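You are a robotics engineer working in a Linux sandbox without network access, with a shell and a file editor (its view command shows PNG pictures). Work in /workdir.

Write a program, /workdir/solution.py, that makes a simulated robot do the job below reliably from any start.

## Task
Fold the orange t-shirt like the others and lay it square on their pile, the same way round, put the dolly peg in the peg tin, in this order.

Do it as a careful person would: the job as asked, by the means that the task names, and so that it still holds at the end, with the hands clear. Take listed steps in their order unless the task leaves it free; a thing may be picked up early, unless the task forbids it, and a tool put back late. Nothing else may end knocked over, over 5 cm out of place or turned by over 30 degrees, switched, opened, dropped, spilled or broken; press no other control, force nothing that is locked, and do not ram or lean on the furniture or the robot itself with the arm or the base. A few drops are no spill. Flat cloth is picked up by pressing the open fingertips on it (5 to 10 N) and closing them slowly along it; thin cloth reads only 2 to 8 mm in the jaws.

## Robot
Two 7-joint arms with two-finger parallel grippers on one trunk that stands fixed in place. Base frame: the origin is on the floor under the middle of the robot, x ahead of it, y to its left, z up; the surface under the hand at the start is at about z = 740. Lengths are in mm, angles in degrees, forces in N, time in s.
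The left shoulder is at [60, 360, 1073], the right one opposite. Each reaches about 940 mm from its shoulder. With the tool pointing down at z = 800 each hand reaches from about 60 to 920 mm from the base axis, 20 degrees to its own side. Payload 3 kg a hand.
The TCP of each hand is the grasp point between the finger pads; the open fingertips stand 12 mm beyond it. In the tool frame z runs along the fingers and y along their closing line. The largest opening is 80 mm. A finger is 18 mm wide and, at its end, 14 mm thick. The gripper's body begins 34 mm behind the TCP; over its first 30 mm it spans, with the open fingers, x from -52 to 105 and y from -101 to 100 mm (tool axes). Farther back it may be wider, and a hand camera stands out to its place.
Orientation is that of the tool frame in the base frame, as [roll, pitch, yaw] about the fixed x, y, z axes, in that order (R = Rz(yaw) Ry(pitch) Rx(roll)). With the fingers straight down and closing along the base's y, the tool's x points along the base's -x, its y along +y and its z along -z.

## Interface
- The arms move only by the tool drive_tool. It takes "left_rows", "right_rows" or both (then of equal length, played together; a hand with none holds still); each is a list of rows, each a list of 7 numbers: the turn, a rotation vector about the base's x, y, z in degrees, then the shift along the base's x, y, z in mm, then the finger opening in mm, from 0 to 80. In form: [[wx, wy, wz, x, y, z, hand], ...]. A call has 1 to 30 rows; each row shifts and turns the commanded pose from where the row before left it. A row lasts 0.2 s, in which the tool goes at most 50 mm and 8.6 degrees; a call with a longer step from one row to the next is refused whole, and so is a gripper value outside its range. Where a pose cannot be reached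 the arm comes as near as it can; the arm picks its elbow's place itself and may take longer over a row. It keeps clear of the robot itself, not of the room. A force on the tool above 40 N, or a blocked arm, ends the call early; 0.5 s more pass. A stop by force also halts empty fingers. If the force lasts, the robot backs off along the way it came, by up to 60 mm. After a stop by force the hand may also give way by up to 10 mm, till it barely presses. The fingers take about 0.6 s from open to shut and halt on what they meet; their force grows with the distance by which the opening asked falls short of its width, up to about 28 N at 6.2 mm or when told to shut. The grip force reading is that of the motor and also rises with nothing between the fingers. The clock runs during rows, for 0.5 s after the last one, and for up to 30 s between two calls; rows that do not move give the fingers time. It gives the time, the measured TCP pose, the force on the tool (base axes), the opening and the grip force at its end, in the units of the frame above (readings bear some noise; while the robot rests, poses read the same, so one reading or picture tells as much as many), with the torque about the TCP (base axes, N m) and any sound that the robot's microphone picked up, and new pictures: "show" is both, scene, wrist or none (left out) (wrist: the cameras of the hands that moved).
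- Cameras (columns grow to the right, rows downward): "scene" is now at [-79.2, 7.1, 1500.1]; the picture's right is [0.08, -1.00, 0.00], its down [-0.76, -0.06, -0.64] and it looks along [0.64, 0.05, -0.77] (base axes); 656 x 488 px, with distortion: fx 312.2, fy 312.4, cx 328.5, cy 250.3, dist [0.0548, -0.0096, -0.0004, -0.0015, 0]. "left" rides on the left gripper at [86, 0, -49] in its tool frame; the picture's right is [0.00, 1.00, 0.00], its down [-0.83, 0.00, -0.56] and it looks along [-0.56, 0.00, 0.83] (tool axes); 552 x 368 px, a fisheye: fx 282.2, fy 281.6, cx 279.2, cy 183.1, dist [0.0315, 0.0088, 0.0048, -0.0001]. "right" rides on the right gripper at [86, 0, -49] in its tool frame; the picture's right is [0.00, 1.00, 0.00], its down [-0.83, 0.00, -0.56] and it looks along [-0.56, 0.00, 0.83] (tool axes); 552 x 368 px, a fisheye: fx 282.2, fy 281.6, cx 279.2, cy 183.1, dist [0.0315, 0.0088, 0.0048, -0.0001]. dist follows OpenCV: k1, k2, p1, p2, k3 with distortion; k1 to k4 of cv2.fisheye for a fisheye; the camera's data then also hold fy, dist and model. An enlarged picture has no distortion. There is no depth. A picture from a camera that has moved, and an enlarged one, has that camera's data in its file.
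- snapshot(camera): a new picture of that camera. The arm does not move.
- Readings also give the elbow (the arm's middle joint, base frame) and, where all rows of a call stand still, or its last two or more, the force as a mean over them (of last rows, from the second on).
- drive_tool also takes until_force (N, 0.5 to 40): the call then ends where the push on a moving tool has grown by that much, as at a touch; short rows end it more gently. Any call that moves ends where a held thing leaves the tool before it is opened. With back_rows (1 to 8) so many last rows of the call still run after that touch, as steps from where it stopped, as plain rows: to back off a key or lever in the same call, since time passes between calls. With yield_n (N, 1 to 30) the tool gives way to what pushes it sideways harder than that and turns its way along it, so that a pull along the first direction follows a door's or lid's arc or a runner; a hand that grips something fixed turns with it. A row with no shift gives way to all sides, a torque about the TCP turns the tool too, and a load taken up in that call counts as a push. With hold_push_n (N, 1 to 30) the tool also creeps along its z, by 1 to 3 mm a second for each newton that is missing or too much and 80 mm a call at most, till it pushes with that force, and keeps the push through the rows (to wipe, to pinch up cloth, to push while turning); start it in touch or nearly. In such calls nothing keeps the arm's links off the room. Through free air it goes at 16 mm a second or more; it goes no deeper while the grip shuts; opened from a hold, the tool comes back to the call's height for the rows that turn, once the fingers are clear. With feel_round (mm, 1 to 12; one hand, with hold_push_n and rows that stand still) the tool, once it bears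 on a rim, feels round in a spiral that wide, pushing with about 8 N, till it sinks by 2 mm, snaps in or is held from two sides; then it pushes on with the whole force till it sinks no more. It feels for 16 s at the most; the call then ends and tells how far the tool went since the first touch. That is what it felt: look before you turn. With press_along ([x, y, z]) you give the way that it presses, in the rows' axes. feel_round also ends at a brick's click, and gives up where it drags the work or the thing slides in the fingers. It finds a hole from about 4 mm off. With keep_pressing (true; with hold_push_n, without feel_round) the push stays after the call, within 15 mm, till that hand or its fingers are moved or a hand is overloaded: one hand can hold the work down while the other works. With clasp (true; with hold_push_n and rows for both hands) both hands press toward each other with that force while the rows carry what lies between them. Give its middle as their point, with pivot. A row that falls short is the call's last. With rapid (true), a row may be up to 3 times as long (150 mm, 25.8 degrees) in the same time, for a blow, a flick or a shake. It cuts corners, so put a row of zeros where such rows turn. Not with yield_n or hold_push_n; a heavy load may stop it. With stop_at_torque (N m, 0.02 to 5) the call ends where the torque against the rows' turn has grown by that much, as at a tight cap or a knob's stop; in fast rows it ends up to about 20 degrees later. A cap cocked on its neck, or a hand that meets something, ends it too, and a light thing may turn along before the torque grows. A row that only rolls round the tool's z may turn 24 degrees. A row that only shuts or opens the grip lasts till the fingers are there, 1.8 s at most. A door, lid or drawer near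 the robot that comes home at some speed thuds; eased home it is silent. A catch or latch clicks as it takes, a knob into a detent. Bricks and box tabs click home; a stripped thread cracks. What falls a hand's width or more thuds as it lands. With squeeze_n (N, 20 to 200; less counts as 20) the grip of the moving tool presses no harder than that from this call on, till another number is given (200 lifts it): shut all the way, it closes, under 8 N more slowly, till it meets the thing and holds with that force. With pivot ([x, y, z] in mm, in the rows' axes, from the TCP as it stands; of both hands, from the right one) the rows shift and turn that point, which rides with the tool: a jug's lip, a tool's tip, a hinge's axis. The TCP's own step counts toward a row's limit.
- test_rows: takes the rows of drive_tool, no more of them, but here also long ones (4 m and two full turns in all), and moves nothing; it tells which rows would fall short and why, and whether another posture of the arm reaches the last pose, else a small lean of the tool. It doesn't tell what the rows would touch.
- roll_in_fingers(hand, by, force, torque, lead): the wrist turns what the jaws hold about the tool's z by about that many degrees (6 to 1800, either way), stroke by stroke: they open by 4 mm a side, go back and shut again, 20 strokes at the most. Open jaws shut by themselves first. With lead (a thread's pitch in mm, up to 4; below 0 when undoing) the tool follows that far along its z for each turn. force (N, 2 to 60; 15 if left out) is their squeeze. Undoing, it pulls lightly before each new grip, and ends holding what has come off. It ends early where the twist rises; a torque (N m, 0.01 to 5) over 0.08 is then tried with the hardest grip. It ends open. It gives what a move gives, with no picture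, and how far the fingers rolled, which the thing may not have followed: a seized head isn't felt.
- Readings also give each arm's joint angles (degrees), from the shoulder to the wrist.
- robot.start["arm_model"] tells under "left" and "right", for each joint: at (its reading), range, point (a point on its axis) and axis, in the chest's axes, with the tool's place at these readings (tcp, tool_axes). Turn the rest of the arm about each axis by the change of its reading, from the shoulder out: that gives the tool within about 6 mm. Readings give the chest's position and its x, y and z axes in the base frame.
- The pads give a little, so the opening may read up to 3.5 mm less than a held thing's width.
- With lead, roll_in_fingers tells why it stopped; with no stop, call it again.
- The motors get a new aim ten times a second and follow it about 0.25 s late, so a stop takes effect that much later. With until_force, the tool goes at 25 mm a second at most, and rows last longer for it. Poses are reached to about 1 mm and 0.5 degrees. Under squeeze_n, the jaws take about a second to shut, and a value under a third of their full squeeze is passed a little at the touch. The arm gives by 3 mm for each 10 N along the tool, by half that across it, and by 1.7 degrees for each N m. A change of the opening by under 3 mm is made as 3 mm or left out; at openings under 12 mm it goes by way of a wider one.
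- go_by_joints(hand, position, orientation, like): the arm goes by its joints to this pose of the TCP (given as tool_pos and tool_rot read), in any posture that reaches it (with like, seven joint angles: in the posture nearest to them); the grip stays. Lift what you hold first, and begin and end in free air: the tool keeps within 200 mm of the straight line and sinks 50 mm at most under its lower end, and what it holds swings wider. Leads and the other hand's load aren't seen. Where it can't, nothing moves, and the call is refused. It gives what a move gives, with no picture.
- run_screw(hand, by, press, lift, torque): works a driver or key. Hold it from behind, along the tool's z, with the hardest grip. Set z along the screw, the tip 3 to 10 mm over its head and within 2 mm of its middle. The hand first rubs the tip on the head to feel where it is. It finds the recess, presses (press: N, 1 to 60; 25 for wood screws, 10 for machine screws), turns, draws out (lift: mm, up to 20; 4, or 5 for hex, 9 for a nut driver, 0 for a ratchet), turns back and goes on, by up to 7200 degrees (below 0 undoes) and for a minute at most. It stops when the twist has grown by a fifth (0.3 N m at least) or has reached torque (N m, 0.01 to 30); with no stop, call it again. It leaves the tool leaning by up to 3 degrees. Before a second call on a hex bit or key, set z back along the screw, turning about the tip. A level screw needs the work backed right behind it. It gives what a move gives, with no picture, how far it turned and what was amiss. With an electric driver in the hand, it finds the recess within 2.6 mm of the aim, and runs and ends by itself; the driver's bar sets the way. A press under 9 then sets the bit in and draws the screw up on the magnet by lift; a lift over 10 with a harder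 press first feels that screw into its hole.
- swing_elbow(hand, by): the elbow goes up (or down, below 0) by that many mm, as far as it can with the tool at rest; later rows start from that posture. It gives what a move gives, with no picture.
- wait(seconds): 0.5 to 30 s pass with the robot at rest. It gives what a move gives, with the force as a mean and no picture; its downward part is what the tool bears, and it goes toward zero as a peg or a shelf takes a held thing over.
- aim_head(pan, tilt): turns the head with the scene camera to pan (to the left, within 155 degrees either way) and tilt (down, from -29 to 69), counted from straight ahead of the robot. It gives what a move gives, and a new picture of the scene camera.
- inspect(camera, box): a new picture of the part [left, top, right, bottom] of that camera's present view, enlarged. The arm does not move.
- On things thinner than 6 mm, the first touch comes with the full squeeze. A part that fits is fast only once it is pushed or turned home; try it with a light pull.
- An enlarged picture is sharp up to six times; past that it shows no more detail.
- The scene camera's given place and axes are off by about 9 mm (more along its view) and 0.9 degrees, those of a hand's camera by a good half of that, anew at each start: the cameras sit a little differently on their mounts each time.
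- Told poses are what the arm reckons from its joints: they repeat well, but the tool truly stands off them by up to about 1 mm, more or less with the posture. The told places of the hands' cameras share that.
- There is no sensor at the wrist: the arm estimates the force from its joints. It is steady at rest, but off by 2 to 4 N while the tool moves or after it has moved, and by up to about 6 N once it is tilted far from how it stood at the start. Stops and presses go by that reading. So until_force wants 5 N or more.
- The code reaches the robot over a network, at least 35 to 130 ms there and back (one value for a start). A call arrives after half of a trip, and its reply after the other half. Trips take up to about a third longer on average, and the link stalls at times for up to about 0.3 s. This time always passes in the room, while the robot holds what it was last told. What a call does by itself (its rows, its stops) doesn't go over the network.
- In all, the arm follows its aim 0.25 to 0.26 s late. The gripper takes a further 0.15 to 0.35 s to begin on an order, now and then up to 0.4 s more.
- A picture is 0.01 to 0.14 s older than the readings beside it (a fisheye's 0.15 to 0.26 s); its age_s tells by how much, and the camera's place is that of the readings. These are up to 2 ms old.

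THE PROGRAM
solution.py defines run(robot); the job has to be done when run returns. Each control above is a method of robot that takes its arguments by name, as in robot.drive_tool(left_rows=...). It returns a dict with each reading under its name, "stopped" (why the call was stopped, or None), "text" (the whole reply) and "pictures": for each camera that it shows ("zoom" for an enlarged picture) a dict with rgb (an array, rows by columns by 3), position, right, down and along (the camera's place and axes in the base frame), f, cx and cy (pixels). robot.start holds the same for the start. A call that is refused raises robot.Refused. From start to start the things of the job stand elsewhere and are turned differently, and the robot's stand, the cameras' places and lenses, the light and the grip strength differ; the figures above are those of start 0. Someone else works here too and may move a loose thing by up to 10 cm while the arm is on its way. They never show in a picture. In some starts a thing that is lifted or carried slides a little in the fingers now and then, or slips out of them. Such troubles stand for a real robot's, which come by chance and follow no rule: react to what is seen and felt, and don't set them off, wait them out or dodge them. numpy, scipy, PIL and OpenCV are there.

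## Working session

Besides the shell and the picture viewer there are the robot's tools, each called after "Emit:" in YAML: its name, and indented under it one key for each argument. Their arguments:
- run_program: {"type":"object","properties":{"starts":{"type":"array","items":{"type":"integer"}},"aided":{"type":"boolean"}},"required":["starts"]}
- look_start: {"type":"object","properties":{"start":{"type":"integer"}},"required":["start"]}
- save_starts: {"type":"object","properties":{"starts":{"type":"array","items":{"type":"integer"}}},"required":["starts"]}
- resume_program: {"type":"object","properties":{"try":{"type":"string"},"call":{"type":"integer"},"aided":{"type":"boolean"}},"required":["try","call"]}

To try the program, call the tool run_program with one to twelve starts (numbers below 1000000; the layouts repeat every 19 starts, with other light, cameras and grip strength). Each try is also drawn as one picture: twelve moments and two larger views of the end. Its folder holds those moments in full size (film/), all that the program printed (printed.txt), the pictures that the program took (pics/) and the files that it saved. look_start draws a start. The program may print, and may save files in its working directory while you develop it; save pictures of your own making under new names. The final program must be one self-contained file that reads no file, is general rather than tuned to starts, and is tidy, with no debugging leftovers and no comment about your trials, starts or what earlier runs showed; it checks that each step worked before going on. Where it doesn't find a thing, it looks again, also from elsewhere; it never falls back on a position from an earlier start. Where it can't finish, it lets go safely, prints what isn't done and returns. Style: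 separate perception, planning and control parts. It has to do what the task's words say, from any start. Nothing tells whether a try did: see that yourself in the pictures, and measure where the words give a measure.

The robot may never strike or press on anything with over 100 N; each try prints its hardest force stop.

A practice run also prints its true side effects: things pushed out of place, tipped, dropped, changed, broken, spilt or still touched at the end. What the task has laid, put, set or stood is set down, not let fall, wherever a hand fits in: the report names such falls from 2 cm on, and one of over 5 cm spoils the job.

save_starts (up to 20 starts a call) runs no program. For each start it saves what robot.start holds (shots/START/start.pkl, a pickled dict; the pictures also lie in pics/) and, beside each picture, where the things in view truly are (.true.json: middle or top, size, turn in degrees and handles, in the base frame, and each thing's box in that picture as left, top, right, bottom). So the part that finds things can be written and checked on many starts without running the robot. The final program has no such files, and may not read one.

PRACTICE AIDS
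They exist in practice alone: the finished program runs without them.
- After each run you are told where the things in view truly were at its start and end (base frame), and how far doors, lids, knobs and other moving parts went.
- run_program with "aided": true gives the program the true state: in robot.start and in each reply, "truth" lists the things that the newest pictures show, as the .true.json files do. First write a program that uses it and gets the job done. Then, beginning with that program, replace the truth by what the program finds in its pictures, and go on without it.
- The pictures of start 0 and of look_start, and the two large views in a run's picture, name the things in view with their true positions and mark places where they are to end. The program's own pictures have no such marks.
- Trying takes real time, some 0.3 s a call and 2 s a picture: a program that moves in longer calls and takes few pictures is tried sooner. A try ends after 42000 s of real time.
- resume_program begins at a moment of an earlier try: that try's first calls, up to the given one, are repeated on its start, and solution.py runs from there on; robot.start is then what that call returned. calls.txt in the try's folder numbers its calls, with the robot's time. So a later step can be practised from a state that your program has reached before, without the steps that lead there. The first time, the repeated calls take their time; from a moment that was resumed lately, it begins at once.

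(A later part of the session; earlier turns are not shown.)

```bash
cd /workdir && cat src/c1_plan.py src/c2_fold.py
```

```text
# ======================================================================================
# Planning
# ======================================================================================

SHOULDER = {hand: np.array([60.0, 360.0 * side, 1073.0]) for hand, side in SIDE.items()}
UPPER_ARM, FOREARM, WRIST_BACK, WRIST_ASIDE = 326.6, 392.8, 207.0, 88.0
LEAST_STRETCH, MOST_STRETCH, ARM_RADIUS, ARM_ROOM = 245.0, 703.0, 52.0, 38.0
YAW_RANGE = 145.0
THING_HEIGHT, MOST_OVERREACH = 58.0, 35.0
HOP_Z, TRAVEL_Z = TABLE + 90.0, TABLE + 290.0
PARKING = {hand: make_pose((300.0, 600.0 * side), TABLE + 320, -45.0 * side) for hand, side in SIDE.items()}
# In the tool frame: the underside of the gripper's body and of its camera, and the wrist above them.
BODY = np.array([(x, y, -34.0) for x in range(-34, 35, 17) for y in range(-100, 101, 25)]
                + [(x, y, -34.0) for x in (-52, 52, 70, 88, 105) for y in (-24, 0, 24)]
                + [(x, y, -220.0) for x, y in 55 * unit(np.arange(0, 360, 45)).T])

Pinch = namedtuple('Pinch', 'pose slide width cost')


def yaw_middle(hand, point):
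    """The yaw at which the wrist's last joint stands in the middle of its range."""
    return heading(point[:2] - SHOULDER[hand][:2]) - 45.0 * SIDE[hand]


def within_wrist(hand, point, yaw):
    middle = yaw_middle(hand, point)
    return middle + wrap(yaw - middle)


def wrist_of(hand, pose):
    """The middle of the wrist, and the direction of its hinge toward the other arm."""
    along = tool_axes(pose)[:, 2]
    flange = pose[:3] - WRIST_BACK * along
    hinge = np.cross(along, flange - SHOULDER[hand])
    hinge /= length(hinge)
    return flange - WRIST_ASIDE * np.cross(hinge, along), hinge * SIDE[hand]


def stretch_of(hand, pose):
    return length(wrist_of(hand, pose)[0] - SHOULDER[hand])


def in_reach(hand, pose):
    return (LEAST_STRETCH <= stretch_of(hand, pose) <= MOST_STRETCH
            and abs(pose[3] - yaw_middle(hand, pose)) <= YAW_RANGE)


def eased(hand, pose):
    """The pose turned into the wrist's range, and leaning to or from the shoulder as far as its reach needs."""
    pose = pose.copy()
    middle = yaw_middle(hand, pose)
    pose[3] = np.clip(pose[3], middle - YAW_RANGE + 1, middle + YAW_RANGE - 1)
    step = unit(heading(SHOULDER[hand][:2] - pose[:2])) * (2.0 if stretch_of(hand, pose) > FOREARM else -2.0)
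    while length(pose[4:]) < 54 and not in_reach(hand, pose):
        pose[4:] += step
    return pose


def posture(hand, pose):
    """Roughly the joint angles with which the arm holds a pose with its elbow up, and the place of that elbow."""
    reach = wrist_of(hand, pose)[0] - SHOULDER[hand]
    span, bearing = length(reach), heading(reach)
    at_shoulder, at_elbow = (np.degrees(np.arccos(np.clip((UPPER_ARM ** 2 + a ** 2 - b ** 2) / (2 * UPPER_ARM * a), -1, 1)))
                             for a, b in ((span, FOREARM), (FOREARM, span)))
    slant = heading((reach[2], length(reach[:2]))) - at_shoulder
    upper, elbow = slant - 14.6, 206.8 - at_elbow
    angles = [-SIDE[hand] * bearing, upper, 0.0, elbow, 0.0, 180 - upper - elbow + pose[4:] @ unit(bearing),
              SIDE[hand] * (pose[3] - bearing)]
    up, out = UPPER_ARM * unit(slant)
    return angles, SHOULDER[hand] + (*(out * unit(bearing)), up)


def arm_balls(hand, pose):
    """The middles of a row of balls that covers the forearm and the hand."""
    (wrist, hinge), elbow = wrist_of(hand, pose), posture(hand, pose)[1]
    in_hand = [(0, 0, -240), (0, 0, -140), (0, 55, -70), (0, -55, -70), (60, 0, -70)]
    return np.vstack([np.linspace(elbow, wrist + 80 * hinge, 5), wrist, in_base(pose, in_hand)])


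def gap_between(balls, others):
    return length(balls[:, None] - others).min() - 2 * ARM_RADIUS


def arm_gap(poses):
    return gap_between(*itertools.starmap(arm_balls, poses.items()))


def parted(poses, gap, lean=0.0, shift=0.0):
    """Both hands' poses, leaning or shifted apart in steps of that size till the arms keep a gap; none shifts ahead."""
    away = unit(heading(poses['left'] - poses['right']))
    steps = {hand: make_pose(shift * (side * away - (abs(away[0]), 0)), 0.0, 0.0, side * lean * away)
             for hand, side in SIDE.items()}
    for count in range(9):
        apart = {hand: eased(hand, poses[hand] + count * steps[hand]) for hand in HANDS}
        if arm_gap(apart) > gap:
            break
    return apart


def plan_going_on(ways, poses):
    """The rest of the ways from where a move fell short, with the hands leaning apart up to their last poses."""
    lean = make_pose((0, 0), 0, 0, 6 * unit(heading(poses['left'] - poses['right'])))
    passed = np.argmin(sum(length((way - poses[hand])[:, :3]) for hand, way in ways.items()))
    return {hand: [pose + SIDE[hand] * lean for pose in (poses[hand], *way[passed + 1:-1])] + way[-1:]
            for hand, way in ways.items()}


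def in_base(pose, points):
    return pose[:3] + np.asarray(points) @ tool_axes(pose).T


def is_clear(pose, width, table, headroom=14.0):
    """Whether the hand keeps off the table with its body, and off what stands on and behind it altogether."""
    body = in_base(pose, BODY)
    points = np.vstack([body, in_base(pose, [(x, side * (width / 2 + 14), 10) for x in (-9, 9) for side in (-1, 1)])])
    return body[:, 2].min() > TABLE + headroom and table.overreach(body) < MOST_OVERREACH and all(
        np.all(table.clearance(points[points[:, 2] < top, :2], tall) > 14)
        for top, tall in ((TIN_RIM + 8, False), (TABLE + THING_HEIGHT, True)))


def plan_letting_go(hand, pose, table):
    """The pose brought within reach, drawn back and raised till the hand's body is off the cloth and other things."""
    pose = eased(hand, pose)
    pose[0] -= max(table.overreach(in_base(pose, BODY)) + 15 - MOST_OVERREACH, 0)
    while pose[2] < HOP_Z and not is_clear(eased(hand, pose), 28.0, table, headroom=38.0):
        pose = at_height(pose, pose[2] + 3)
    return eased(hand, pose)


def camera_pose(point, height, yaw, lean=24.0):
    """The pose that holds the hand's camera over a point; at this lean it looks straight down past the fingers."""
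    pose = make_pose(point, TABLE + height, yaw, lean * unit(yaw))
    pose[:3] -= tool_axes(pose) @ CAMERA
    return pose


def plan_look(hand, point, height, yaw_now):
    """A pose from which the hand's camera sees a point from above, or from as near there as it gets."""
    easy = SHOULDER[hand][:2] + (450.0, 0.0)
    for share in np.linspace(0, 1, 21):
        for yaw in sorted(range(-270, 271, 15), key=lambda yaw: abs(yaw - yaw_now)):
            pose = camera_pose(point + share * (easy - point), height, yaw)
            if in_reach(hand, pose):
                return pose
    raise Setback('there is no pose to look from')


def picture_box(pose, point, radius):
    """The part of the hand camera's picture that shows a circle on the table."""
    circle = np.column_stack([point + radius * unit(np.arange(0, 360, 15)).T, np.full(24, TABLE)])
    rays = ((circle - pose[:3]) @ tool_axes(pose) - CAMERA) @ CAMERA_AXES.T
    across = length(rays[:, :2])[:, None]
    pixels = PICTURE_SIZE / 2 + FOCAL_LENGTH * rays[:, :2] / across * np.arctan2(across, rays[:, 2:])
    pixels = np.clip(pixels, 0, PICTURE_SIZE - 1)
    return [int(value) for value in (*pixels.min(0), *pixels.max(0))]


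def make_pinch(hand, spot, closing, flip, lean, width=40.0, tilt=1.5):
    """A pinch of an edge: the inner finger stays on the cloth at the spot, the outer one scoops the edge up to it.

    The tilt lowers the outer finger, but not onto the table, where it would jam as it slides.
    """
    slide = (width / 2 - 4) * unit(closing)
    pose = make_pose(spot - width / 2 * unit(closing), TABLE + 12, within_wrist(hand, spot, closing + flip),
                     lean * unit(closing + 90) - tilt * unit(closing))
    return Pinch(pose, slide, width, 0.0)


def possible_pinches(hand, edge, depth, table, yaw_wanted, swivel, **style):
    """The pinches of an edge that are within reach and clear of other things, the handiest first."""
    spot = edge.point + depth * unit(edge.inward)
    options = []
    for turn, flip, lean in itertools.product(range(-swivel, swivel + 1, 15), (-90, 90), range(-30, 31, 3)):
        pinch = make_pinch(hand, spot, edge.inward + turn, flip, lean, **style)
        twist = 0.05 * abs(pinch.pose[3] - yaw_wanted) + 0.1 * abs(pinch.pose[3] - yaw_middle(hand, spot))
        options.append(pinch._replace(cost=abs(turn) + 1.5 * abs(lean) + twist))
    for pinch in sorted(options, key=lambda pinch: pinch.cost):
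        ends = pinch.pose, pinch.pose + np.r_[pinch.slide, np.zeros(4)]
        if all(in_reach(hand, pose) and is_clear(pose, pinch.width, table, headroom=9.0) for pose in ends):
            yield pinch


def plan_pinch(hand, edge, depth, table, yaw_wanted, swivel):
    return next(possible_pinches(hand, edge, depth, table, yaw_wanted, swivel), None)


def plan_two_pinches(edges, table, swivel, room=ARM_ROOM, **style):
    """Ever deeper pinches of two edges by the left and the right hand, with the cameras turned outward."""
    outward = {hand: wrap(heading(edges[0].point - edges[1].point) - 90) - 90 * side for hand, side in SIDE.items()}
    plans = []
    for depth in (26, 34, 42):
        lefts, rights = ([pinch for pinch in possible_pinches(hand, edge, depth, table, outward[hand], swivel, **style)
                          if abs(pinch.pose[3] - outward[hand]) < 90] for hand, edge in zip(HANDS, edges))
        balls = [arm_balls('right', right.pose) for right in rights]
        options = []
        for left in lefts:
            own = arm_balls('left', left.pose)
            options += [(left.cost + right.cost + 2 * max(room - gap, 0), left, right)
                        for right, others in zip(rights, balls) if (gap := gap_between(own, others)) > 14]
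        if not options:
            break
        plans.append(dict(zip(HANDS, cheapest(options))))
    return plans


def plan_lane(table):
    """Where to spread the shirt: the frame's origin is at the collar and its x runs to the hem."""
    def along_lane(shape):
        points = np.concatenate([np.linspace(a, b, 5) for a, b in zip(shape, np.roll(shape, -1, 0))])
        return points * (-1, 1) + (SHIRT_LENGTH, 0)

    def lack(have, want):
        return np.maximum(want - have, 0) ** 2

    origins = Grid((220, -650), (620, 450), 10.0).points.reshape(-1, 1, 2)
    best = []
    for angle in range(-30, 31, 3):
        trunk, whole = (origins + turned(along_lane(shape), angle) for shape in (TRUNK, SHIRT))
        cost = 20 * lack(table.inset(trunk).min(1), 25) + lack(table.clearance(trunk).min(1), 80)
        cost += lack(table.clearance(whole).min(1), 40) + 2.5 * angle ** 2
        for hand, side in SIDE.items():
            near, far = (length(origins[:, 0] + turned((along, 75 * side), angle) - SHOULDER[hand][:2])
                         for along in (20, SHIRT_LENGTH))
            cost += 10 * lack(near, 330) + 0.1 * lack(740, far) + 2 * lack(830, far)
        best.append((cost.min(), origins[np.argmin(cost), 0], float(angle)))
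    return Frame(*cheapest(best))


def away_from(place):
    return lambda point: -length(point - place)


def near_corners(right, left):
    """Which tip to hang the shirt from: with the wearer's left side in the right hand, its back comes to lie on top."""
    return lambda point: 3 * min(length(point - left), length(point - right) + 80)


def plan_drawing_out(lane, yaw):
    """The right hand's first and last poses for drawing the hanging shirt out, its end within the left hand's reach."""
    less = np.clip(length(lane.to_table((200, 0)) - SHOULDER['left'][:2]) - 720, 0, 100)
    return (make_pose(lane.to_table((250, 180 + less / 3)), TABLE + 550, yaw),
            make_pose(lane.to_table((150, less - 320)), TABLE + 230, yaw))


class Pair(namedtuple('Pair', 'lane yaws span')):
    """Both hands abreast of the lane."""

    def at(self, along, z, aside=0.0):
        """The hands' poses, leaning apart where the arms would meet."""
        return parted({hand: make_pose(self.lane.to_table((along, aside + side * self.span / 2)), z, self.yaws[hand])
                       for hand, side in SIDE.items()}, 15.0, lean=3.0)


def plan_laying_away(pair, table):
    """The hands' first and last poses for laying the hanging shirt down away from the robot."""
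    def cost(place):
        ends = pair.lane.to_table(np.add(place, [(0, pair.span / 2), (0, -pair.span / 2)]))
        reach = length(pair.lane.to_table(np.add(place, (-235, 0))) - SHOULDER['left'][:2])
        return (0.2 * length(np.subtract(place, (385, 0))) + 0.5 * max(reach - 820, 0)
                + max(table.overreach(ends) + 80, 0) - min(table.clearance(ends).min(), 50))

    if pair.span < 400:
        return pair.at(-20, TABLE + 450), pair.at(415, TABLE + 32)
    along, aside = min(itertools.product(range(345, 416, 10), range(-40, 81, 10)), key=cost)
    return pair.at(along - 365, TABLE + 350, aside), pair.at(along, TABLE + 32, aside)


def plan_laying_toward(pair):
    """The hands' first and last poses for laying the hanging shirt down toward the robot."""
    for along in range(540, 400, -10):
        first = pair.at(along, TABLE + 425)
        if all(in_reach(hand, first[hand]) for hand in HANDS):
            break
    return first, pair.at(45, TABLE + 26)


def plan_drawing(first, last, count=6):
    """A way that lays hanging cloth down behind the hand: level at first, then ever steeper."""
    shares = np.linspace(0, 1, count + 1)
    return [at_height(first + share * (last - first), first[2] + share ** 1.25 * (last[2] - first[2]))
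            for share in shares]


Flap = namedtuple('Flap', 'edge target arch')
FLAP_DEPTH = 24.0


def sleeve_end(points, beyond):
    """Where the sleeve reaches out farthest, in points along and out from the shirt's middle."""
    along, out = points.T
    return points[np.argmax(out - 2 * np.maximum(np.abs(along - 112) - 20, 0) - 1e3 * (out < beyond))]


def plan_flap(outline, frame, side, half_width, flat):
    """What is to be turned onto the shirt's back next on one side: the hem's corner, the sleeve or nothing.

    Flat is the outline, in the shirt's frame, from before any of it was turned over.
    """
    points = frame.from_table(outline) * (1, side)
    along, out = points.T
    hem = along[np.abs(out) < 60].max(initial=0)
    if out[along > hem - 70].max(initial=0) > half_width + 20:
        corner = points[np.argmax(along + out)]
        tip = points[np.argmax(out - 5 * np.abs(along - corner[0] + 22))]
        place, reach, crease = hem - 22, HEM[1], half_width - 4
    elif out[along < 200].max(initial=0) > half_width + 30:
        tip = sleeve_end(points, half_width + 28)
        place, reach = sleeve_end(flat * (1, side), half_width + 28)
        place, reach, crease = place - 15, min(reach, tip[1] + 35), half_width - 3
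    else:
        return None
    swing = reach - FLAP_DEPTH - crease
    target = frame.to_table((place, side * (crease - swing)))
    return Flap(Edge(frame.to_table(tip * (1, side)), frame.angle - 90 * side), target, 0.65 * swing)


def plan_arch(first, last, arch, count=7):
    """A way over half an ellipse."""
    return [first + (last - first) * (1 - cos) / 2 + (0, 0, arch * sin, 0, 0, 0)
            for cos, sin in unit(np.linspace(0, 180, count + 1)[1:]).T]


def plan_flap_hand(flap, depth, table, yaws):
    """The hand that turns a flap over most easily, its pinch and the pose at which it lets go; or None."""
    options = []
    for hand in HANDS:
        pinch = plan_pinch(hand, flap.edge, depth, table, yaws[hand], swivel=60)
        if pinch:
            inward = unit(flap.edge.inward)
            swivel = wrap(heading(pinch.slide) - flap.edge.inward)
            target = flap.target - (depth - FLAP_DEPTH) * inward
            wanted = make_pose(target, TABLE + 38, pinch.pose[3] - swivel, 10 * inward)
            last = plan_letting_go(hand, wanted, table)
            options.append((pinch.cost + 1.5 * length(last - wanted), hand, pinch, last))
    return cheapest(options) if options else None


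def shoulder_edges(strip):
    """The edges beside the collar of a shirt whose sides are folded in, the left one first."""
    along, across = strip.frame.from_table(strip.outline).T
    edges = []
    for side in (1, -1):
        y = side * (reach_out(strip.outline, strip.frame, along.min() + 40, side) - 20)
        edges.append(Edge(strip.frame.to_table((along[np.abs(across - y) < 3].min(), y)), strip.frame.angle))
    return sorted(edges, key=lambda edge: -edge.point[1])


def plan_halving(strip, poses, table, pull=60.0, beyond=40.0):
    """The hands' ways: they pull the shirt toward its collar, then carry the shoulders over to just beyond the hem."""
    frame = strip.frame
    places = {hand: frame.from_table(pose[:2]) for hand, pose in poses.items()}
    hem_middle = np.mean([side * reach_out(strip.outline, frame, strip.size[0] / 2 - 30, side) for side in (1, -1)])
    aside = hem_middle - np.mean(list(places.values()), 0)[1]
    ways = {hand: [] for hand in HANDS}
    for share, z in ((0, 45), (0.07, 85), (0.25, 140), (0.51, 180), (0.77, 140), (0.96, 75), (1, 38)):
        level = {hand: make_pose(frame.to_table((x - pull + share * (beyond - 2 * x), y + share * aside)),
                                 TABLE + z, poses[hand][3]) for hand, (x, y) in places.items()}
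        for hand, pose in parted(level, 40.0 - 22.0 * share, lean=3.0).items():
            ways[hand].append(plan_letting_go(hand, pose, table))
    return ways


def plan_drawing_up(first, shirt, pile, side):
    """The way on which a hand lifts the folded shirt's edge over the pile and draws the rest up after it."""
    end = pile.to_table(shirt.from_table(first[:2]) - (0, 13 * side))
    yaw, way = first[3] + wrap(pile.angle - shirt.angle), length(first[:2] - end)
    return [make_pose(end + (first[:2] - end) * left / way, PILE_TOP + z, yaw)
            for left, z in ((way + 10, 28), (way - 5, 86), (68, 86), (12, 54), (0, 30))]


def plan_squaring(shirt, before, pile):
    """Where to press and how to push the corner at the fold that is most out of the shape the shirt had before."""
    pushes = []
    for diagonal in unit(pile.angle + np.array([225, 135])).T:
        want, have = (outline[np.argsort(outline @ diagonal)[-15:]].mean(0)
                      for outline in (pile.to_table(before.frame.from_table(before.outline)), shirt.outline))
        pushes.append((-length(want - have), have - 36 * diagonal, want - have))
    return cheapest(pushes)


def plan_peg_grips(hand, peg, floor, table):
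    """The poses in which a hand can hold a peg that lies on a floor, by how the peg then sits in the fingers."""
    grips = {}
    for flip, pitch, roll in itertools.product((0, 180), range(-30, 31, 6), (-18, 18, -12, 12, -6, 6, 0)):
        lean = pitch * unit(peg.angle) + roll * unit(peg.angle + 90)
        z = floor + 13.5 + 0.4 * abs(roll) + 0.08 * abs(pitch)
        pose = make_pose(peg.origin, z, within_wrist(hand, peg.origin, peg.angle + flip), lean)
        pose[:2] += (z - floor - PEG_WIDTH / 2) * np.radians(lean)
        if in_reach(hand, pose) and (table is None or is_clear(pose, PEG_OPENING, table)):
            twist = abs(pose[3] - yaw_middle(hand, pose))
            grips[flip, pitch] = abs(pitch) / 2 + 2 * abs(roll) + 0.03 * twist, pose
    return grips


def plan_peg_move(peg, tin, table):
    """A hand and its poses to take the peg and to set it down: in the tin, or else where the other hand gets at it."""
    def moves(hand, places, floor, obstacles):
        takes = plan_peg_grips(hand, peg, TABLE, table)
        for extra, place in places:
            for sit, (cost, pose) in plan_peg_grips(hand, place, floor, obstacles).items():
                if sit in takes:
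                    yield extra + cost + takes[sit][0], hand, takes[sit][1], pose

    in_tin = [(abs(turn), Frame(tin.origin, tin.angle + flip + turn)) for flip in (0, 180) for turn in (-15, 0, 15)]
    options = [move for hand in HANDS for move in moves(hand, in_tin, TIN_FLOOR, None)]
    if not options:
        points = Grid((350, -400), (800, 400), 20.0).points.reshape(-1, 2)
        reach = np.max([length(points - SHOULDER[hand][:2]) for hand in HANDS], 0)
        cost = 3 * np.maximum(150 - table.room(points), 0) + np.maximum(reach - 720, 0)
        spot = points[np.argmin(cost + 0.1 * length(points - peg.origin))]
        between = [(0.1 * abs(wrap(angle - peg.angle)), Frame(spot, angle)) for angle in range(0, 360, 30)]
        if length(spot - peg.origin) > 40:
            options = [move for hand in HANDS for move in moves(hand, between, TABLE, table)]
    if not options:
        raise Setback('no hand gets at both the peg and its tin')
    return cheapest(options)


def plan_peg_way(first, last, table):
    """A low way from over one pose to over another, rising only over what is taller than the tin."""
    way = []
    for pose in np.linspace(first, last, 14):
        ends = pose[:2] + np.outer((-1, 0, 1), PEG_LENGTH / 2 * unit(pose[3]))
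        blocked = table.clearance(ends, tall=True).min() < 15
        way.append(at_height(pose, pose[2] + (THING_HEIGHT + 10 if blocked else 38)))
    return way
```

```bash
cd /workdir && cat src/d1_arms.py; cat dev/t9.py; cat dev/mk.sh; cat dev/mock.py; cat /tmp/q.py; cat dev/ed.py
```

```text
# ======================================================================================
# Control
# ======================================================================================

class Arms:
    """Moves the hands through poses and works their fingers."""

    def __init__(self, robot):
        self.robot, self.reading = robot, robot.start
        self.jaws = dict.fromkeys(HANDS, OPEN)

    def pose(self, hand):
        point = np.array(self.reading[hand + '_tool_pos'], float)
        axes = Rotation.from_euler('xyz', self.reading[hand + '_tool_rot'], degrees=True).as_matrix()
        up = -axes[:, 2]
        pose = make_pose(point, point[2], 0.0, unit(heading(up)) * heading((up[2], length(up[:2]))))
        pose[3] = within_wrist(hand, point, -heading(tool_axes(pose).T @ axes[:, 0]))
        return pose

    def opening(self, hand):
        return self.reading[hand + '_opening']

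    def holds(self, hand):
        return self.jaws[hand] == 0 and self.opening(hand) > 0.6

    def drive(self, steps, **options):
        """Play each hand's steps (turn, shift and opening); to run into something unasked is a setback."""
        for first in range(0, len(next(iter(steps.values()))), 30):
            rows = {hand + '_rows': np.array(steps[hand][first:first + 30], float).tolist() for hand in steps}
            try:
                self.reading = self.robot.drive_tool(**rows, **options)
            except self.robot.Refused as refusal:
                raise Setback(f'a move was refused: {refusal}') from refusal
            if self.reading['stopped']:
                if 'until_force' in options or 'left the tool' in self.reading['stopped']:
                    return
                raise Setback(self.reading['stopped'])

    def follow(self, ways, step=45.0, rest=0, **options):
        """Move the hands together, each through its list of poses."""
        now = {hand: self.pose(hand) for hand in ways}
        steps = {hand: [] for hand in ways}
        for goals in zip(*ways.values()):
            changes = {hand: goal - now[hand] for hand, goal in zip(ways, goals)}
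            count = 1 + int(max(max(length(d[:3]) / step, length(d[3:]) / 7.0) for d in changes.values()))
            for hand, _ in itertools.product(ways, range(count)):
                then = now[hand] + changes[hand] / count
                turn = Rotation.from_matrix(tool_axes(then) @ tool_axes(now[hand]).T).as_rotvec(degrees=True)
                steps[hand].append([*turn, *(then - now[hand])[:3], self.jaws[hand]])
                now[hand] = then
        self.drive({hand: steps[hand] + [[0.0] * 6 + [self.jaws[hand]]] * rest for hand in ways}, **options)

    def are_at(self, goals, tolerance):
        return all(length((self.pose(hand) - goal)[:3]) < tolerance for hand, goal in goals.items())

    def carry(self, ways, **options):
        """Follow the ways to their ends with something in each hand, and see that it is still there."""
        for _ in range(4):
            ways = {hand: [eased(hand, pose) for pose in way] for hand, way in ways.items()}
            self.follow(ways, **options)
            if not all(map(self.holds, ways)):
                raise Setback('what was held has slipped out of the fingers')
            if 'until_force' in options or self.are_at({hand: way[-1] for hand, way in ways.items()}, 15.0):
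                return
            ways = plan_going_on(ways, {hand: self.pose(hand) for hand in HANDS})
        raise Setback('a hand does not get to its place')

    def rise(self, hands, z):
        poses = {hand: eased(hand, at_height(self.pose(hand), z)) for hand in hands if self.pose(hand)[2] < z - 10}
        if len(poses) == 2:
            poses = parted(poses, 70.0, shift=10.0)
        if poses:
            self.follow({hand: [pose] for hand, pose in poses.items()})

    def swing(self, hand, pose):
        """Take a hand through free air by its joints, which also brings its elbow back up."""
        angles = Rotation.from_matrix(tool_axes(pose)).as_euler('xyz', degrees=True)
        try:
            self.reading = self.robot.go_by_joints(hand=hand, position=pose[:3].tolist(), orientation=angles.tolist(),
                                                   like=[float(angle) for angle in posture(hand, pose)[0]])
        except self.robot.Refused:
            self.follow({hand: [eased(hand, between) for between in np.linspace(self.pose(hand), pose, 6)]})
        if self.reading['stopped']:
            raise Setback(self.reading['stopped'])

    def travel(self, goals, **options):
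        """Bring empty hands to poses, over all that stands on the table; an idle hand makes way."""
        places = {hand: PARKING[hand] for hand in HANDS if not self.holds(hand)}
        places.update(goals)
        above = {hand: eased(hand, at_height(pose, max(pose[2], TRAVEL_Z))) for hand, pose in places.items()
                 if length(at_height(pose - self.pose(hand), 0)) > 60}
        if len(above) == 2:
            above = parted(above, 70.0, shift=10.0)
        self.rise(above, TRAVEL_Z)
        self.rise(places, HOP_Z)
        for hand in sorted(above, key=lambda hand: -arm_gap({hand: above[hand], OTHER[hand]: self.pose(OTHER[hand])})):
            self.swing(hand, above[hand])
        if goals:
            self.follow({hand: [eased(hand, at_height(goal, max(goal[2], z))) for z in (HOP_Z, 0)]
                         for hand, goal in goals.items()}, **options)
        for _ in range(3):
            if self.are_at(goals, 12.0):
                return
            self.follow({hand: [goal] for hand, goal in goals.items()}, **options)
        raise Setback('a hand does not get to its place')

    def pinch(self, pinches, thickness=0.0):
        """Press the open fingers on the cloth and shut them along it."""
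        self.jaws.update({hand: pinch.width for hand, pinch in pinches.items()})
        self.travel({hand: at_height(pinch.pose, pinch.pose[2] + 50 + thickness) for hand, pinch in pinches.items()})
        self.follow({hand: [at_height(pinch.pose, pinch.pose[2] + 6 + thickness)] for hand, pinch in pinches.items()},
                    step=6, until_force=12)
        self.jaws.update(dict.fromkeys(pinches, 0.0))
        self.drive({hand: [[0.0] * 6 + [pinch.width]] * int(4 + thickness / 3)
                    + [[0, 0, 0, *pinch.slide / 5, 0, pinch.width * left / 5] for left in (4, 3, 2, 1, 0)]
                    + [[0.0] * 7] for hand, pinch in pinches.items()}, hold_push_n=7)
        if max(map(self.opening, pinches)) > 4:
            self.drive({hand: [[0.0] * 7] * 2 for hand in pinches}, hold_push_n=7)

    def pinch_both(self, plans, thickness=0.0):
        """Try pairs of pinches till both hands hold the cloth."""
        for pinches in plans:
            self.pinch({hand: pinch for hand, pinch in pinches.items() if not self.holds(hand)}, thickness=thickness)
            if all(map(self.holds, HANDS)):
                return
        raise Setback('the shirt could not be pinched with both hands')

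    def release(self, directions, width=28.0):
        """Open the fingers a little and draw them off the cloth, each hand in its direction."""
        self.jaws.update(dict.fromkeys(directions, width))
        self.drive({hand: [[0.0] * 6 + [width]] for hand in directions})
        self.follow({hand: [eased(hand, self.pose(hand) + make_pose(on * unit(direction), up, 0.0))
                            for on, up in ((12, 4), (24, 24), (24, 68))] for hand, direction in directions.items()})


class Eyes:
    """Takes pictures with the hands' cameras."""

    # Camera places from which the two hands survey the table: x, y to the hand's side, height, yaw, lean.
    SURVEY = ((330, 280, 400, 40, 0), (430, 300, 480, 0, 24), (500, 500, 520, 90, 24),
              (640, 420, 420, 130, 12), (600, 290, 580, 175, 24))

    def __init__(self, arms):
        self.arms = arms
        self.mounts, self.table_tints = {}, {}

    def survey(self):
        """Look over the whole table from several places; this also tells how the cameras sit."""
        shots = {hand: [] for hand in HANDS}
        self.arms.jaws = dict.fromkeys(HANDS, OPEN)
        for x, y, height, yaw, lean in self.SURVEY:
            self.arms.travel({hand: camera_pose((x, y * side), height, -yaw * side, lean)
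                              for hand, side in SIDE.items()}, rest=2, show='wrist')
            for hand in HANDS:
                shots[hand].append((self.arms.reading['pictures'][hand], self.arms.pose(hand)))
        sights = []
        for hand in HANDS:
            self.mounts[hand] = find_mount(shots[hand])
            views = [View(picture, pose, self.mounts[hand]) for picture, pose in shots[hand]]
            if hand not in self.table_tints:
                self.table_tints[hand] = find_table_tint(views)
            sights += [Sight(view, self.table_tints[hand], TableMap.GRID, TABLE) for view in views]
        return TableMap(sights)

    def look(self, hand, point, radius, z, height=520.0):
        """An enlarged picture of the surroundings of a point, taken from above and laid on the level z."""
        self.arms.jaws[hand] = OPEN
        self.arms.travel({hand: plan_look(hand, point, height, self.arms.pose(hand)[3])})
        return self.glance(hand, point, radius, z)

    def glance(self, hand, point, radius, z):
        """The same from where the hand is."""
        pose, mount = self.arms.pose(hand), self.mounts[hand]
        picture = self.arms.robot.inspect(camera=hand, box=picture_box(pose, point, radius))['pictures']['zoom']
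        grid = Grid(point - 1.2 * radius, point + 1.2 * radius, 1.0)
        return Sight(View(picture, pose, mount), self.table_tints[hand], grid, z)


class Bench:
    """What all steps share: the robot, the map of the table and the lane where there is room to work."""

    def __init__(self, robot):
        self.arms = Arms(robot)
        self.eyes = Eyes(self.arms)
        self.table = self.eyes.survey()
        self.lane = plan_lane(self.table)

    @contextmanager
    def trying(self):
        """After a setback within this block the hands are emptied and the job goes on below it."""
        try:
            yield
        except Setback as setback:
            print(f'Setback: {setback}')
            self.let_go()

    def let_go(self):
        """Set down in the lane whatever the hands hold, and lift them off."""
        arms = self.arms
        poses = {hand: arms.pose(hand) for hand in HANDS if arms.holds(hand)}
        if poses:
            middle = np.mean(list(poses.values()), 0)
            shift = self.lane.to_table((300, 0)) - middle[:2]
            if middle[2] > TABLE + 45:
                with suppress(Setback):
                    arms.travel({})
                with suppress(Setback):
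                    arms.carry({hand: [make_pose(pose[:2] + share * shift, z, pose[3], pose[4:])
                                       for share, z in ((0, max(pose[2], HOP_Z)), (1, HOP_Z), (1, TABLE + 38))]
                                for hand, pose in poses.items()})
            with suppress(Setback):
                arms.release(dict.fromkeys(poses, self.lane.angle), width=50.0)
        arms.jaws = dict.fromkeys(HANDS, 50.0)


def run(robot):
    _run(Spy(robot))
cd /workdir; cat src/*.py dev/hook.py $1 > solution.py; python -m py_compile solution.py; date
import os,sys,glob,pickle
os.makedirs('/tmp/mock',exist_ok=True); os.chdir('/tmp/mock')
exec(''.join(open(f).read() for f in sorted(glob.glob('/workdir/src/*.py'))+['/workdir/dev/hook.py']))
def view(d):
    v=View.__new__(View); v.__dict__.update(d); return v
def table_of(d):
    return TableMap([Sight(view(v),t,TableMap.GRID,TABLE) for v,t in pickle.load(open('/workdir/runs/'+d+'/survey.pkl','rb'))])
def sight_of(d,n,z=None):
    o=pickle.load(open('/workdir/runs/%s/o%02d.pkl'%(d,n),'rb')); p,r=o['point'],o['radius']
    s=Sight(view(o['view']),o['tint'],Grid(p-1.2*r,p+1.2*r,1.),z or o['z']); s.truth=o['truth']
    PICS.append((s,s.rgb.copy())); return s
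class Mock:
    class Refused(Exception): pass
    def __init__(s):
        s.p={h:PARKING[h][:3].copy() for h in HANDS}; s.r={h:tool_axes(PARKING[h]) for h in HANDS}; s.w=dict.fromkeys(HANDS,80.); s.start=s.read()
    def read(s):
        d=dict(t=0,stopped=None,text='')
        for h in HANDS: d.update({h+'_tool_pos':s.p[h].tolist(),h+'_tool_rot':Rotation.from_matrix(s.r[h]).as_euler('xyz',degrees=True),h+'_opening':max(s.w[h],s.held),h+'_contact_force':[0,0,0],h+'_gripper_force':25,h+'_joint angles':[0]*7})
        return d
    held=2.4
    def drive_tool(s,**k):
        for h in HANDS:
            for row in k.get(h+'_rows',[]):
                assert length(row[:3])<=8.6 and length(row[3:6])<=50,row
                s.p[h]=s.p[h]+row[3:6]; s.r[h]=Rotation.from_rotvec(row[:3],degrees=True).as_matrix()@s.r[h]; s.w[h]=row[6]
                if 'until_force' in k: break
        return s.read()
    def go_by_joints(s,hand,position,orientation,like):
        s.p[hand]=np.array(position); s.r[hand]=Rotation.from_euler('xyz',orientation,degrees=True).as_matrix(); return s.read()
SWING_LOG=1e9
class MockEyes:
    def __init__(s,d,ns): s.d,s.ns=d,list(ns)
    def look(s,*a,**k):
        if not s.ns: raise StopIteration
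        return sight_of(s.d,s.ns.pop(0))
import builtins,re
P=builtins.print
def looks_of(d):
    out={}; n=0
    for l in open(f'/workdir/runs/{d}/log.txt'):
        if l.startswith('LOOK'): n=int(l.split()[1]); out[n]=[]
        elif n: out[n].append(l)
    return out
def table_at(d,n,survey=None):
    """The map as it stood at look n."""
    t=table_of(survey or d)
    ks=[k for k,ls in looks_of(d).items() if k<=n and any(l.startswith('  LANE') for l in ls)]
    for k in ks[-3:]: t.update(sight_of(d,k))
    return t
def map_pic(t,*polys):
    im=np.dstack([t.top*120,t.things*160+(t.from_tall<0)*95,t.GRID.fill(*polys)*255]).astype(np.uint8)
    return im.transpose(1,0,2)[::-1,::-1][50:].copy()
FIRST={int(d[-3:])%19:os.path.basename(d) for d in sorted(glob.glob('/workdir/runs/03[0147]_*')+glob.glob('/workdir/runs/029_*')) if os.path.exists(d+'/survey.pkl') and open(d+'/log.txt').read().count('MOUNTS')==1}
exec(open('/workdir/dev/mock.py').read())
import builtins
P=builtins.print
V['lax']=True; Mock.truth=None
for s,ns in ((227,(1,6,7,8,9,10,11,12,13,15,16,17,18,18)),(212,(1,6,7,8,9,10)),(213,(1,7,8,9,10,11)),(225,(1,6,7,8,9,10)),(214,(1,7,8,9,10,11,12,13,14,15,15,15))):
    d=f'031_start{s}'; b=Bench.__new__(Bench); b.arms=Arms(Mock()); b.table=table_of(d); b.lane=plan_lane(b.table)
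    b.eyes=MockEyes(d,ns); b.eyes.glance=b.eyes.look
    K=Stacking(b); t=time.time()
    try:
        f=Folding(b,K.pile).run(*Spreading(b).run()); P(s,f,time.time()-t)
        b.arms.robot.held=7
        K.run(f,0)
    except (Setback,StopIteration) as e: P('->',e)
def sub(p,a,b):
    p='/workdir/'+p; s=open(p).read(); assert s.count(a)==1,(p,a,s.count(a)); open(p,'w').write(s.replace(a,b))
def between(p,a,b,new):
    p='/workdir/'+p; s=open(p).read(); i=s.index(a); j=s.index(b,i) if b else len(s); open(p,'w').write(s[:i]+new+s[j:])
```

```bash
cd /workdir && cat dev/hook.py; cat dev/story.py; for d in runs/037_*; do echo $d $(tail -1 $d/calls.txt | cut -c1-60); done
```

```text
# ---- dev hooks
import pickle, time, traceback
LOG = open('log.txt', 'w'); T0 = time.time(); PICS = []
np.set_printoptions(precision=1, suppress=True, linewidth=200)
def log(*a):
    print(*a, file=LOG, flush=True)
def R(x):
    return np.round(np.asarray(x, float)).astype(int).tolist()
_drive = Arms.drive
def drive(self, steps, **o):
    try:
        _drive(self, steps, **o)
    finally:
        r = self.reading
        who = [f.name for f in traceback.extract_stack()[-7:-1] if f.name not in ('follow', 'run', '<module>', 'wrapped')][-3:]
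        log('t=%.0f/%.0f' % (r['t'], time.time() - T0), '.'.join(who), *['%s%s f%s w%.1f g%.0f' % (h[0], R(self.pose(h)), R(r[h + '_contact_force']), r[h + '_opening'], r[h + '_gripper_force']) for h in steps], (r['stopped'] or '')[:110])
Arms.drive = drive
_follow = Arms.follow
def follow(self, ways, **o):
    _follow(self, ways, **o)
    for h, w in ways.items():
        e = self.pose(h) - w[-1]
        if np.abs(e).max() > 8 and 'until_force' not in o: log('  SHORT', h, R(e), R(self.reading[h + '_joint angles']), 'gap %.0f' % arm_gap({h: self.pose(h) for h in HANDS}), [l[:200] for l in self.reading['text'].split(chr(10)) if 'short' in l or 'row' in l][:1])
Arms.follow = follow
class Spy:
    def __init__(self, robot): self._r = robot; self.truth = None; self.n = 0
    def __getattr__(self, k):
        f = getattr(self._r, k)
        if k in ('start', 'Refused'): return f
        def wrapped(**kw):
            try: r = f(**kw); self.n += 1
            except self._r.Refused as e: log('  REFUSED', k, str(e)[:250]); raise
            if k == 'inspect': self.truth = r.get('truth')
            return r
        return wrapped
def flush():
    if PICS:
        s, im = PICS[-1]
        cv2.imwrite('o%02d.jpg' % len(PICS), im.transpose(1, 0, 2)[::-1, ::-1, ::-1])
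def draw(points, colour, closed=True):
    s, im = PICS[-1]
    if len(points): cv2.polylines(im, [np.round(s.grid.cells(points)).astype(np.int32)], closed, colour, 2)
    flush()
_look = Eyes.glance
def look(self, hand, point, radius, z, **k):
    s = _look(self, hand, point, radius, z, **k)
    if PICS: PICS[-1] = None
    PICS.append((s, s.rgb.copy())); flush()
    t = [t for t in self.arms.robot.truth or [] if 'orange' in t['name']]
    pickle.dump(dict(view=vars(s.view), tint=s.table_tint, point=point, radius=radius, z=z, truth=self.arms.robot.truth), open('o%02d.pkl' % len(PICS), 'wb'))
    log('LOOK', len(PICS), 'call', self.arms.robot.n, *([R(t[0]['own_corners']), R(t[0]['neck']), t[0]['lies_open'], t[0]['top_z']] if t else []))
    if t:
        for p, c in zip(t[0]['own_corners'] + [t[0]['neck']], ((0, 0, 255), (0, 255, 255), (255, 0, 255), (255, 255, 255), (0, 0, 0))):
            draw(np.array(p[:2]) + 5 * unit(np.arange(0, 360, 45)).T, c)
    return s
Eyes.glance = look
_fit = LieFinder.fit
def fit(self, cloth, creased):
    lie, m = _fit(self, cloth, creased)
    log('  FIT', creased, np.array(lie), '%.2f %.2f misfit %.3f' % (lie.scale_x, lie.scale_y, m), 'area', cloth.area, 'print', cloth.print_shows)
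    if creased or m < .15:
        for l in lie.layers(SHIRT): draw(l, (255, 255, 0) if creased else (255, 255, 255))
    return lie, m
LieFinder.fit = fit
_pinch = Arms.pinch
def pinch(self, pinches, **k):
    for p in pinches.values():
        d = p.slide / length(p.slide) * p.width / 2
        draw([p.pose[:2] - d, p.pose[:2] + d], (0, 255, 0))
    _pinch(self, pinches, **k)
Arms.pinch = pinch
_survey = Eyes.survey
def survey(self):
    t = _survey(self)
    log('MOUNTS', {h: np.round(m, 3).tolist() for h, m in self.mounts.items()}, {h: np.round(m.astype(float), 3).tolist() for h, m in self.table_tints.items()})
    pickle.dump([(vars(s.view), s.table_tint) for s in t.sights], open('survey.pkl', 'wb'))
    return t
Eyes.survey = survey
_lane = plan_lane
def plan_lane(table):
    l = _lane(table); log('  LANE', R(l.origin), l.angle)
    im = np.dstack([table.top * 120, table.things * 255, table.GRID.fill(l.to_table(SHIRT * (-1, 1) + (435, 0))) * 255]).astype(np.uint8)
    cv2.imwrite('map.png', im.transpose(1, 0, 2)[::-1, ::-1])
    return l
def print(*a, file=None, **k):
    import builtins
    builtins.print(*a, file=file, **k)
    if file is None: log('PRINT', *a)
def resumed(robot):
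    """A bench rebuilt from the saved calibration whose hand positions match best."""
    import base64, zlib
    b = Bench.__new__(Bench); b.arms = arms = Arms(Spy(robot)); b.eyes = Eyes(arms)
    arms.jaws = {h: 0.0 if arms.opening(h) < 15 else arms.opening(h) if arms.opening(h) < 75 else OPEN for h in HANDS}
    b.table = t = b.eyes.survey()
    t._set_things(t.things & (depth_inside(~ndimage.binary_fill_holes(t.agreed('orange', 0.3)), t.GRID) > 20), t.low)
    b.lane = plan_lane(t)
    return b
_slab = Slab.__init__
def slab(self, outline, about=None):
    _slab(self, outline, about)
    log('  SLAB', R(self.frame.origin), '%.1f' % self.frame.angle, R(self.size), '%.3f' % self.fullness)
    if PICS: draw(self.frame.to_table(self.size / 2 * np.array([(1, 1), (1, -1), (-1, -1), (-1, 1)])), (255, 255, 255))
Slab.__init__ = slab
_flap = plan_flap
def plan_flap(cloth, frame, side, half, flat):
    f = _flap(cloth, frame, side, half, flat)
    draw(frame.to_table([(0, half * side), (430, half * side)]), (0, 255, 255))
    if f: draw(f.target + 3 * unit(np.arange(0, 360, 45)).T, (0, 255, 0))
    log('  SIDES', R(frame.origin), '%.1f' % frame.angle, [R([reach_out(cloth, frame, s, d) for s in (40, 120, 200, 300, 380)]) for d in (1, -1)], f and (R(frame.from_table(f.edge.point)), R(frame.from_table(f.target))))
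    return f
V = {}
_swing = Arms.swing
def swing(self, hand, pose):
    _swing(self, hand, pose)
    j = np.array(self.reading[hand + '_joint angles']); e = self.pose(hand) - pose
    if np.abs(j - posture(hand, pose)[0]).max() > SWING_LOG or np.abs(e).max() > 4: log('  SWING', hand, 't=%.0f' % self.reading['t'], R(pose), R(e), R(j), R(j - posture(hand, pose)[0]))
Arms.swing = swing
SWING_LOG = 35
_collar = find_collar
def find_collar(outline, rough):
    f, m = _collar(outline, rough); log('  COLLAR', R(f.origin), R(f.angle), '%.1f' % m)
    draw(f.to_table(COLLAR), (0, 255, 255), False)
    return f, m

_faults = faults_of_fold
def faults_of_fold(cloth, slab, pile, slack):
    f = _faults(cloth, slab, pile, slack); log('  JUDGE', slack, f)
    return [] if V.get('lax') and slab.fullness > 0.75 else f
_shirt = Stacking.look_at_shirt
def look_at_shirt(self, frame, floor):
    cloth, slab = _shirt(self, frame, floor); c = find_neckline(cloth, slab); pile = self.pile
    log('  FOLD', R(slab.size), 'full %.3f bulge %.0f neckline %s creased %.3f' % (slab.fullness, slab.bulge(), R(slab.frame.from_table(c)), creased_share(cloth, slab)),
        'off', R(pile.frame.from_table(slab.frame.origin)), '%.1f' % wrap(slab.frame.angle - pile.frame.angle), 'edge %.0f' % edge_offset(slab, pile),
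        *['neck %s' % R(slab.frame.from_table(t['neck'][:2])) for t in self.arms.robot.truth or [] if 'orange' in t['name']])
    return cloth, slab
Stacking.look_at_shirt = look_at_shirt
_squaring = plan_squaring
def plan_squaring(shirt, before, pile):
    p = _squaring(shirt, before, pile)
    for a, b in [p]: draw([a, a + b], (0, 255, 0)); log('  FOLD push', R(pile.from_table(a)), R(turned(b, -pile.angle)))
    return p
def marked(cls, name, before, after):
    g = getattr(cls, name)
    def f(*a, **k):
        if before: log(before)
        r = g(*a, **k)
        if after: log(after)
        return r
    setattr(cls, name, f)
marked(Folding, 'fold_sides', None, 'STRIP'); marked(Stacking, 'run', None, 'STACKED'); marked(PegPutting, 'run', 'PEG', 'PEGDONE')
_run = run
import sys,re
for s in sys.argv[2:]:
    out=[]
    for l in open(f'/workdir/runs/{sys.argv[1]}_start{s}/log.txt'):
        w=None
        if l.startswith('LOOK'): w='|'+l.split()[1]
        elif l.startswith('  FIT'): w=re.search(r'misfit 0?(\S+)\d',l)[1]+('P' if l.strip().endswith('True') and 'FIT False' in l else '')
        elif l.startswith('PRINT'): w='!'+l[15:].strip().replace('the shirt ','')[:42]+'!'
        elif l.startswith('MOUNTS'): w='survey'
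        elif l.strip() in('STRIP','STACKED','PEGDONE'): w=l.strip()
        elif l.startswith('t='):
            who=l.split()[1]
            if who.endswith('pinch.pinch') and float(re.findall(r' w([\d.]+)',l)[0])<30: w={'take_tip':'tip','pinch_both':'both','turn_over':'flap','draw_up':'up','fetch':'fp'}[who.split('.')[0]]+'/'.join(re.findall(r' w([\d.]+)',l))
            elif who.endswith('lay.release'): w='lay'
            elif who.endswith('fetch.release'): w='fetch'
            elif who.endswith('stretch.carry') and 'stretch' in last:
                p=[list(map(int,x)) for x in re.findall(r'[lr]\[(-?\d+), (-?\d+)',l)]; w='span%d'%(((p[0][0]-p[1][0])**2+(p[0][1]-p[1][1])**2)**.5)+('T' if p[0][0]+p[1][0]>1000 else '')
            last=who
        if w and (not out or out[-1]!=w): out.append(w)
    print('==',s,' '.join(out))
runs/037_start247 1034 2415.2 s go_by_joints
runs/037_start248 200 408.7 s go_by_joints
runs/037_start252 1385 3471.8 s go_by_joints
runs/037_start253 1046 2405.3 s go_by_joints
runs/037_start255 319 715.2 s go_by_joints
runs/037_start256 518 1196.8 s go_by_joints
runs/037_start257 1581 3848.3 s go_by_joints
runs/037_start258 1829 4682.8 s go_by_joints
runs/037_start259 505 1197.1 s go_by_joints
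runs/037_start261 211 433.5 s go_by_joints
runs/037_start263 556 1297.3 s go_by_joints
runs/037_start264 186 420.4 s go_by_joints
```

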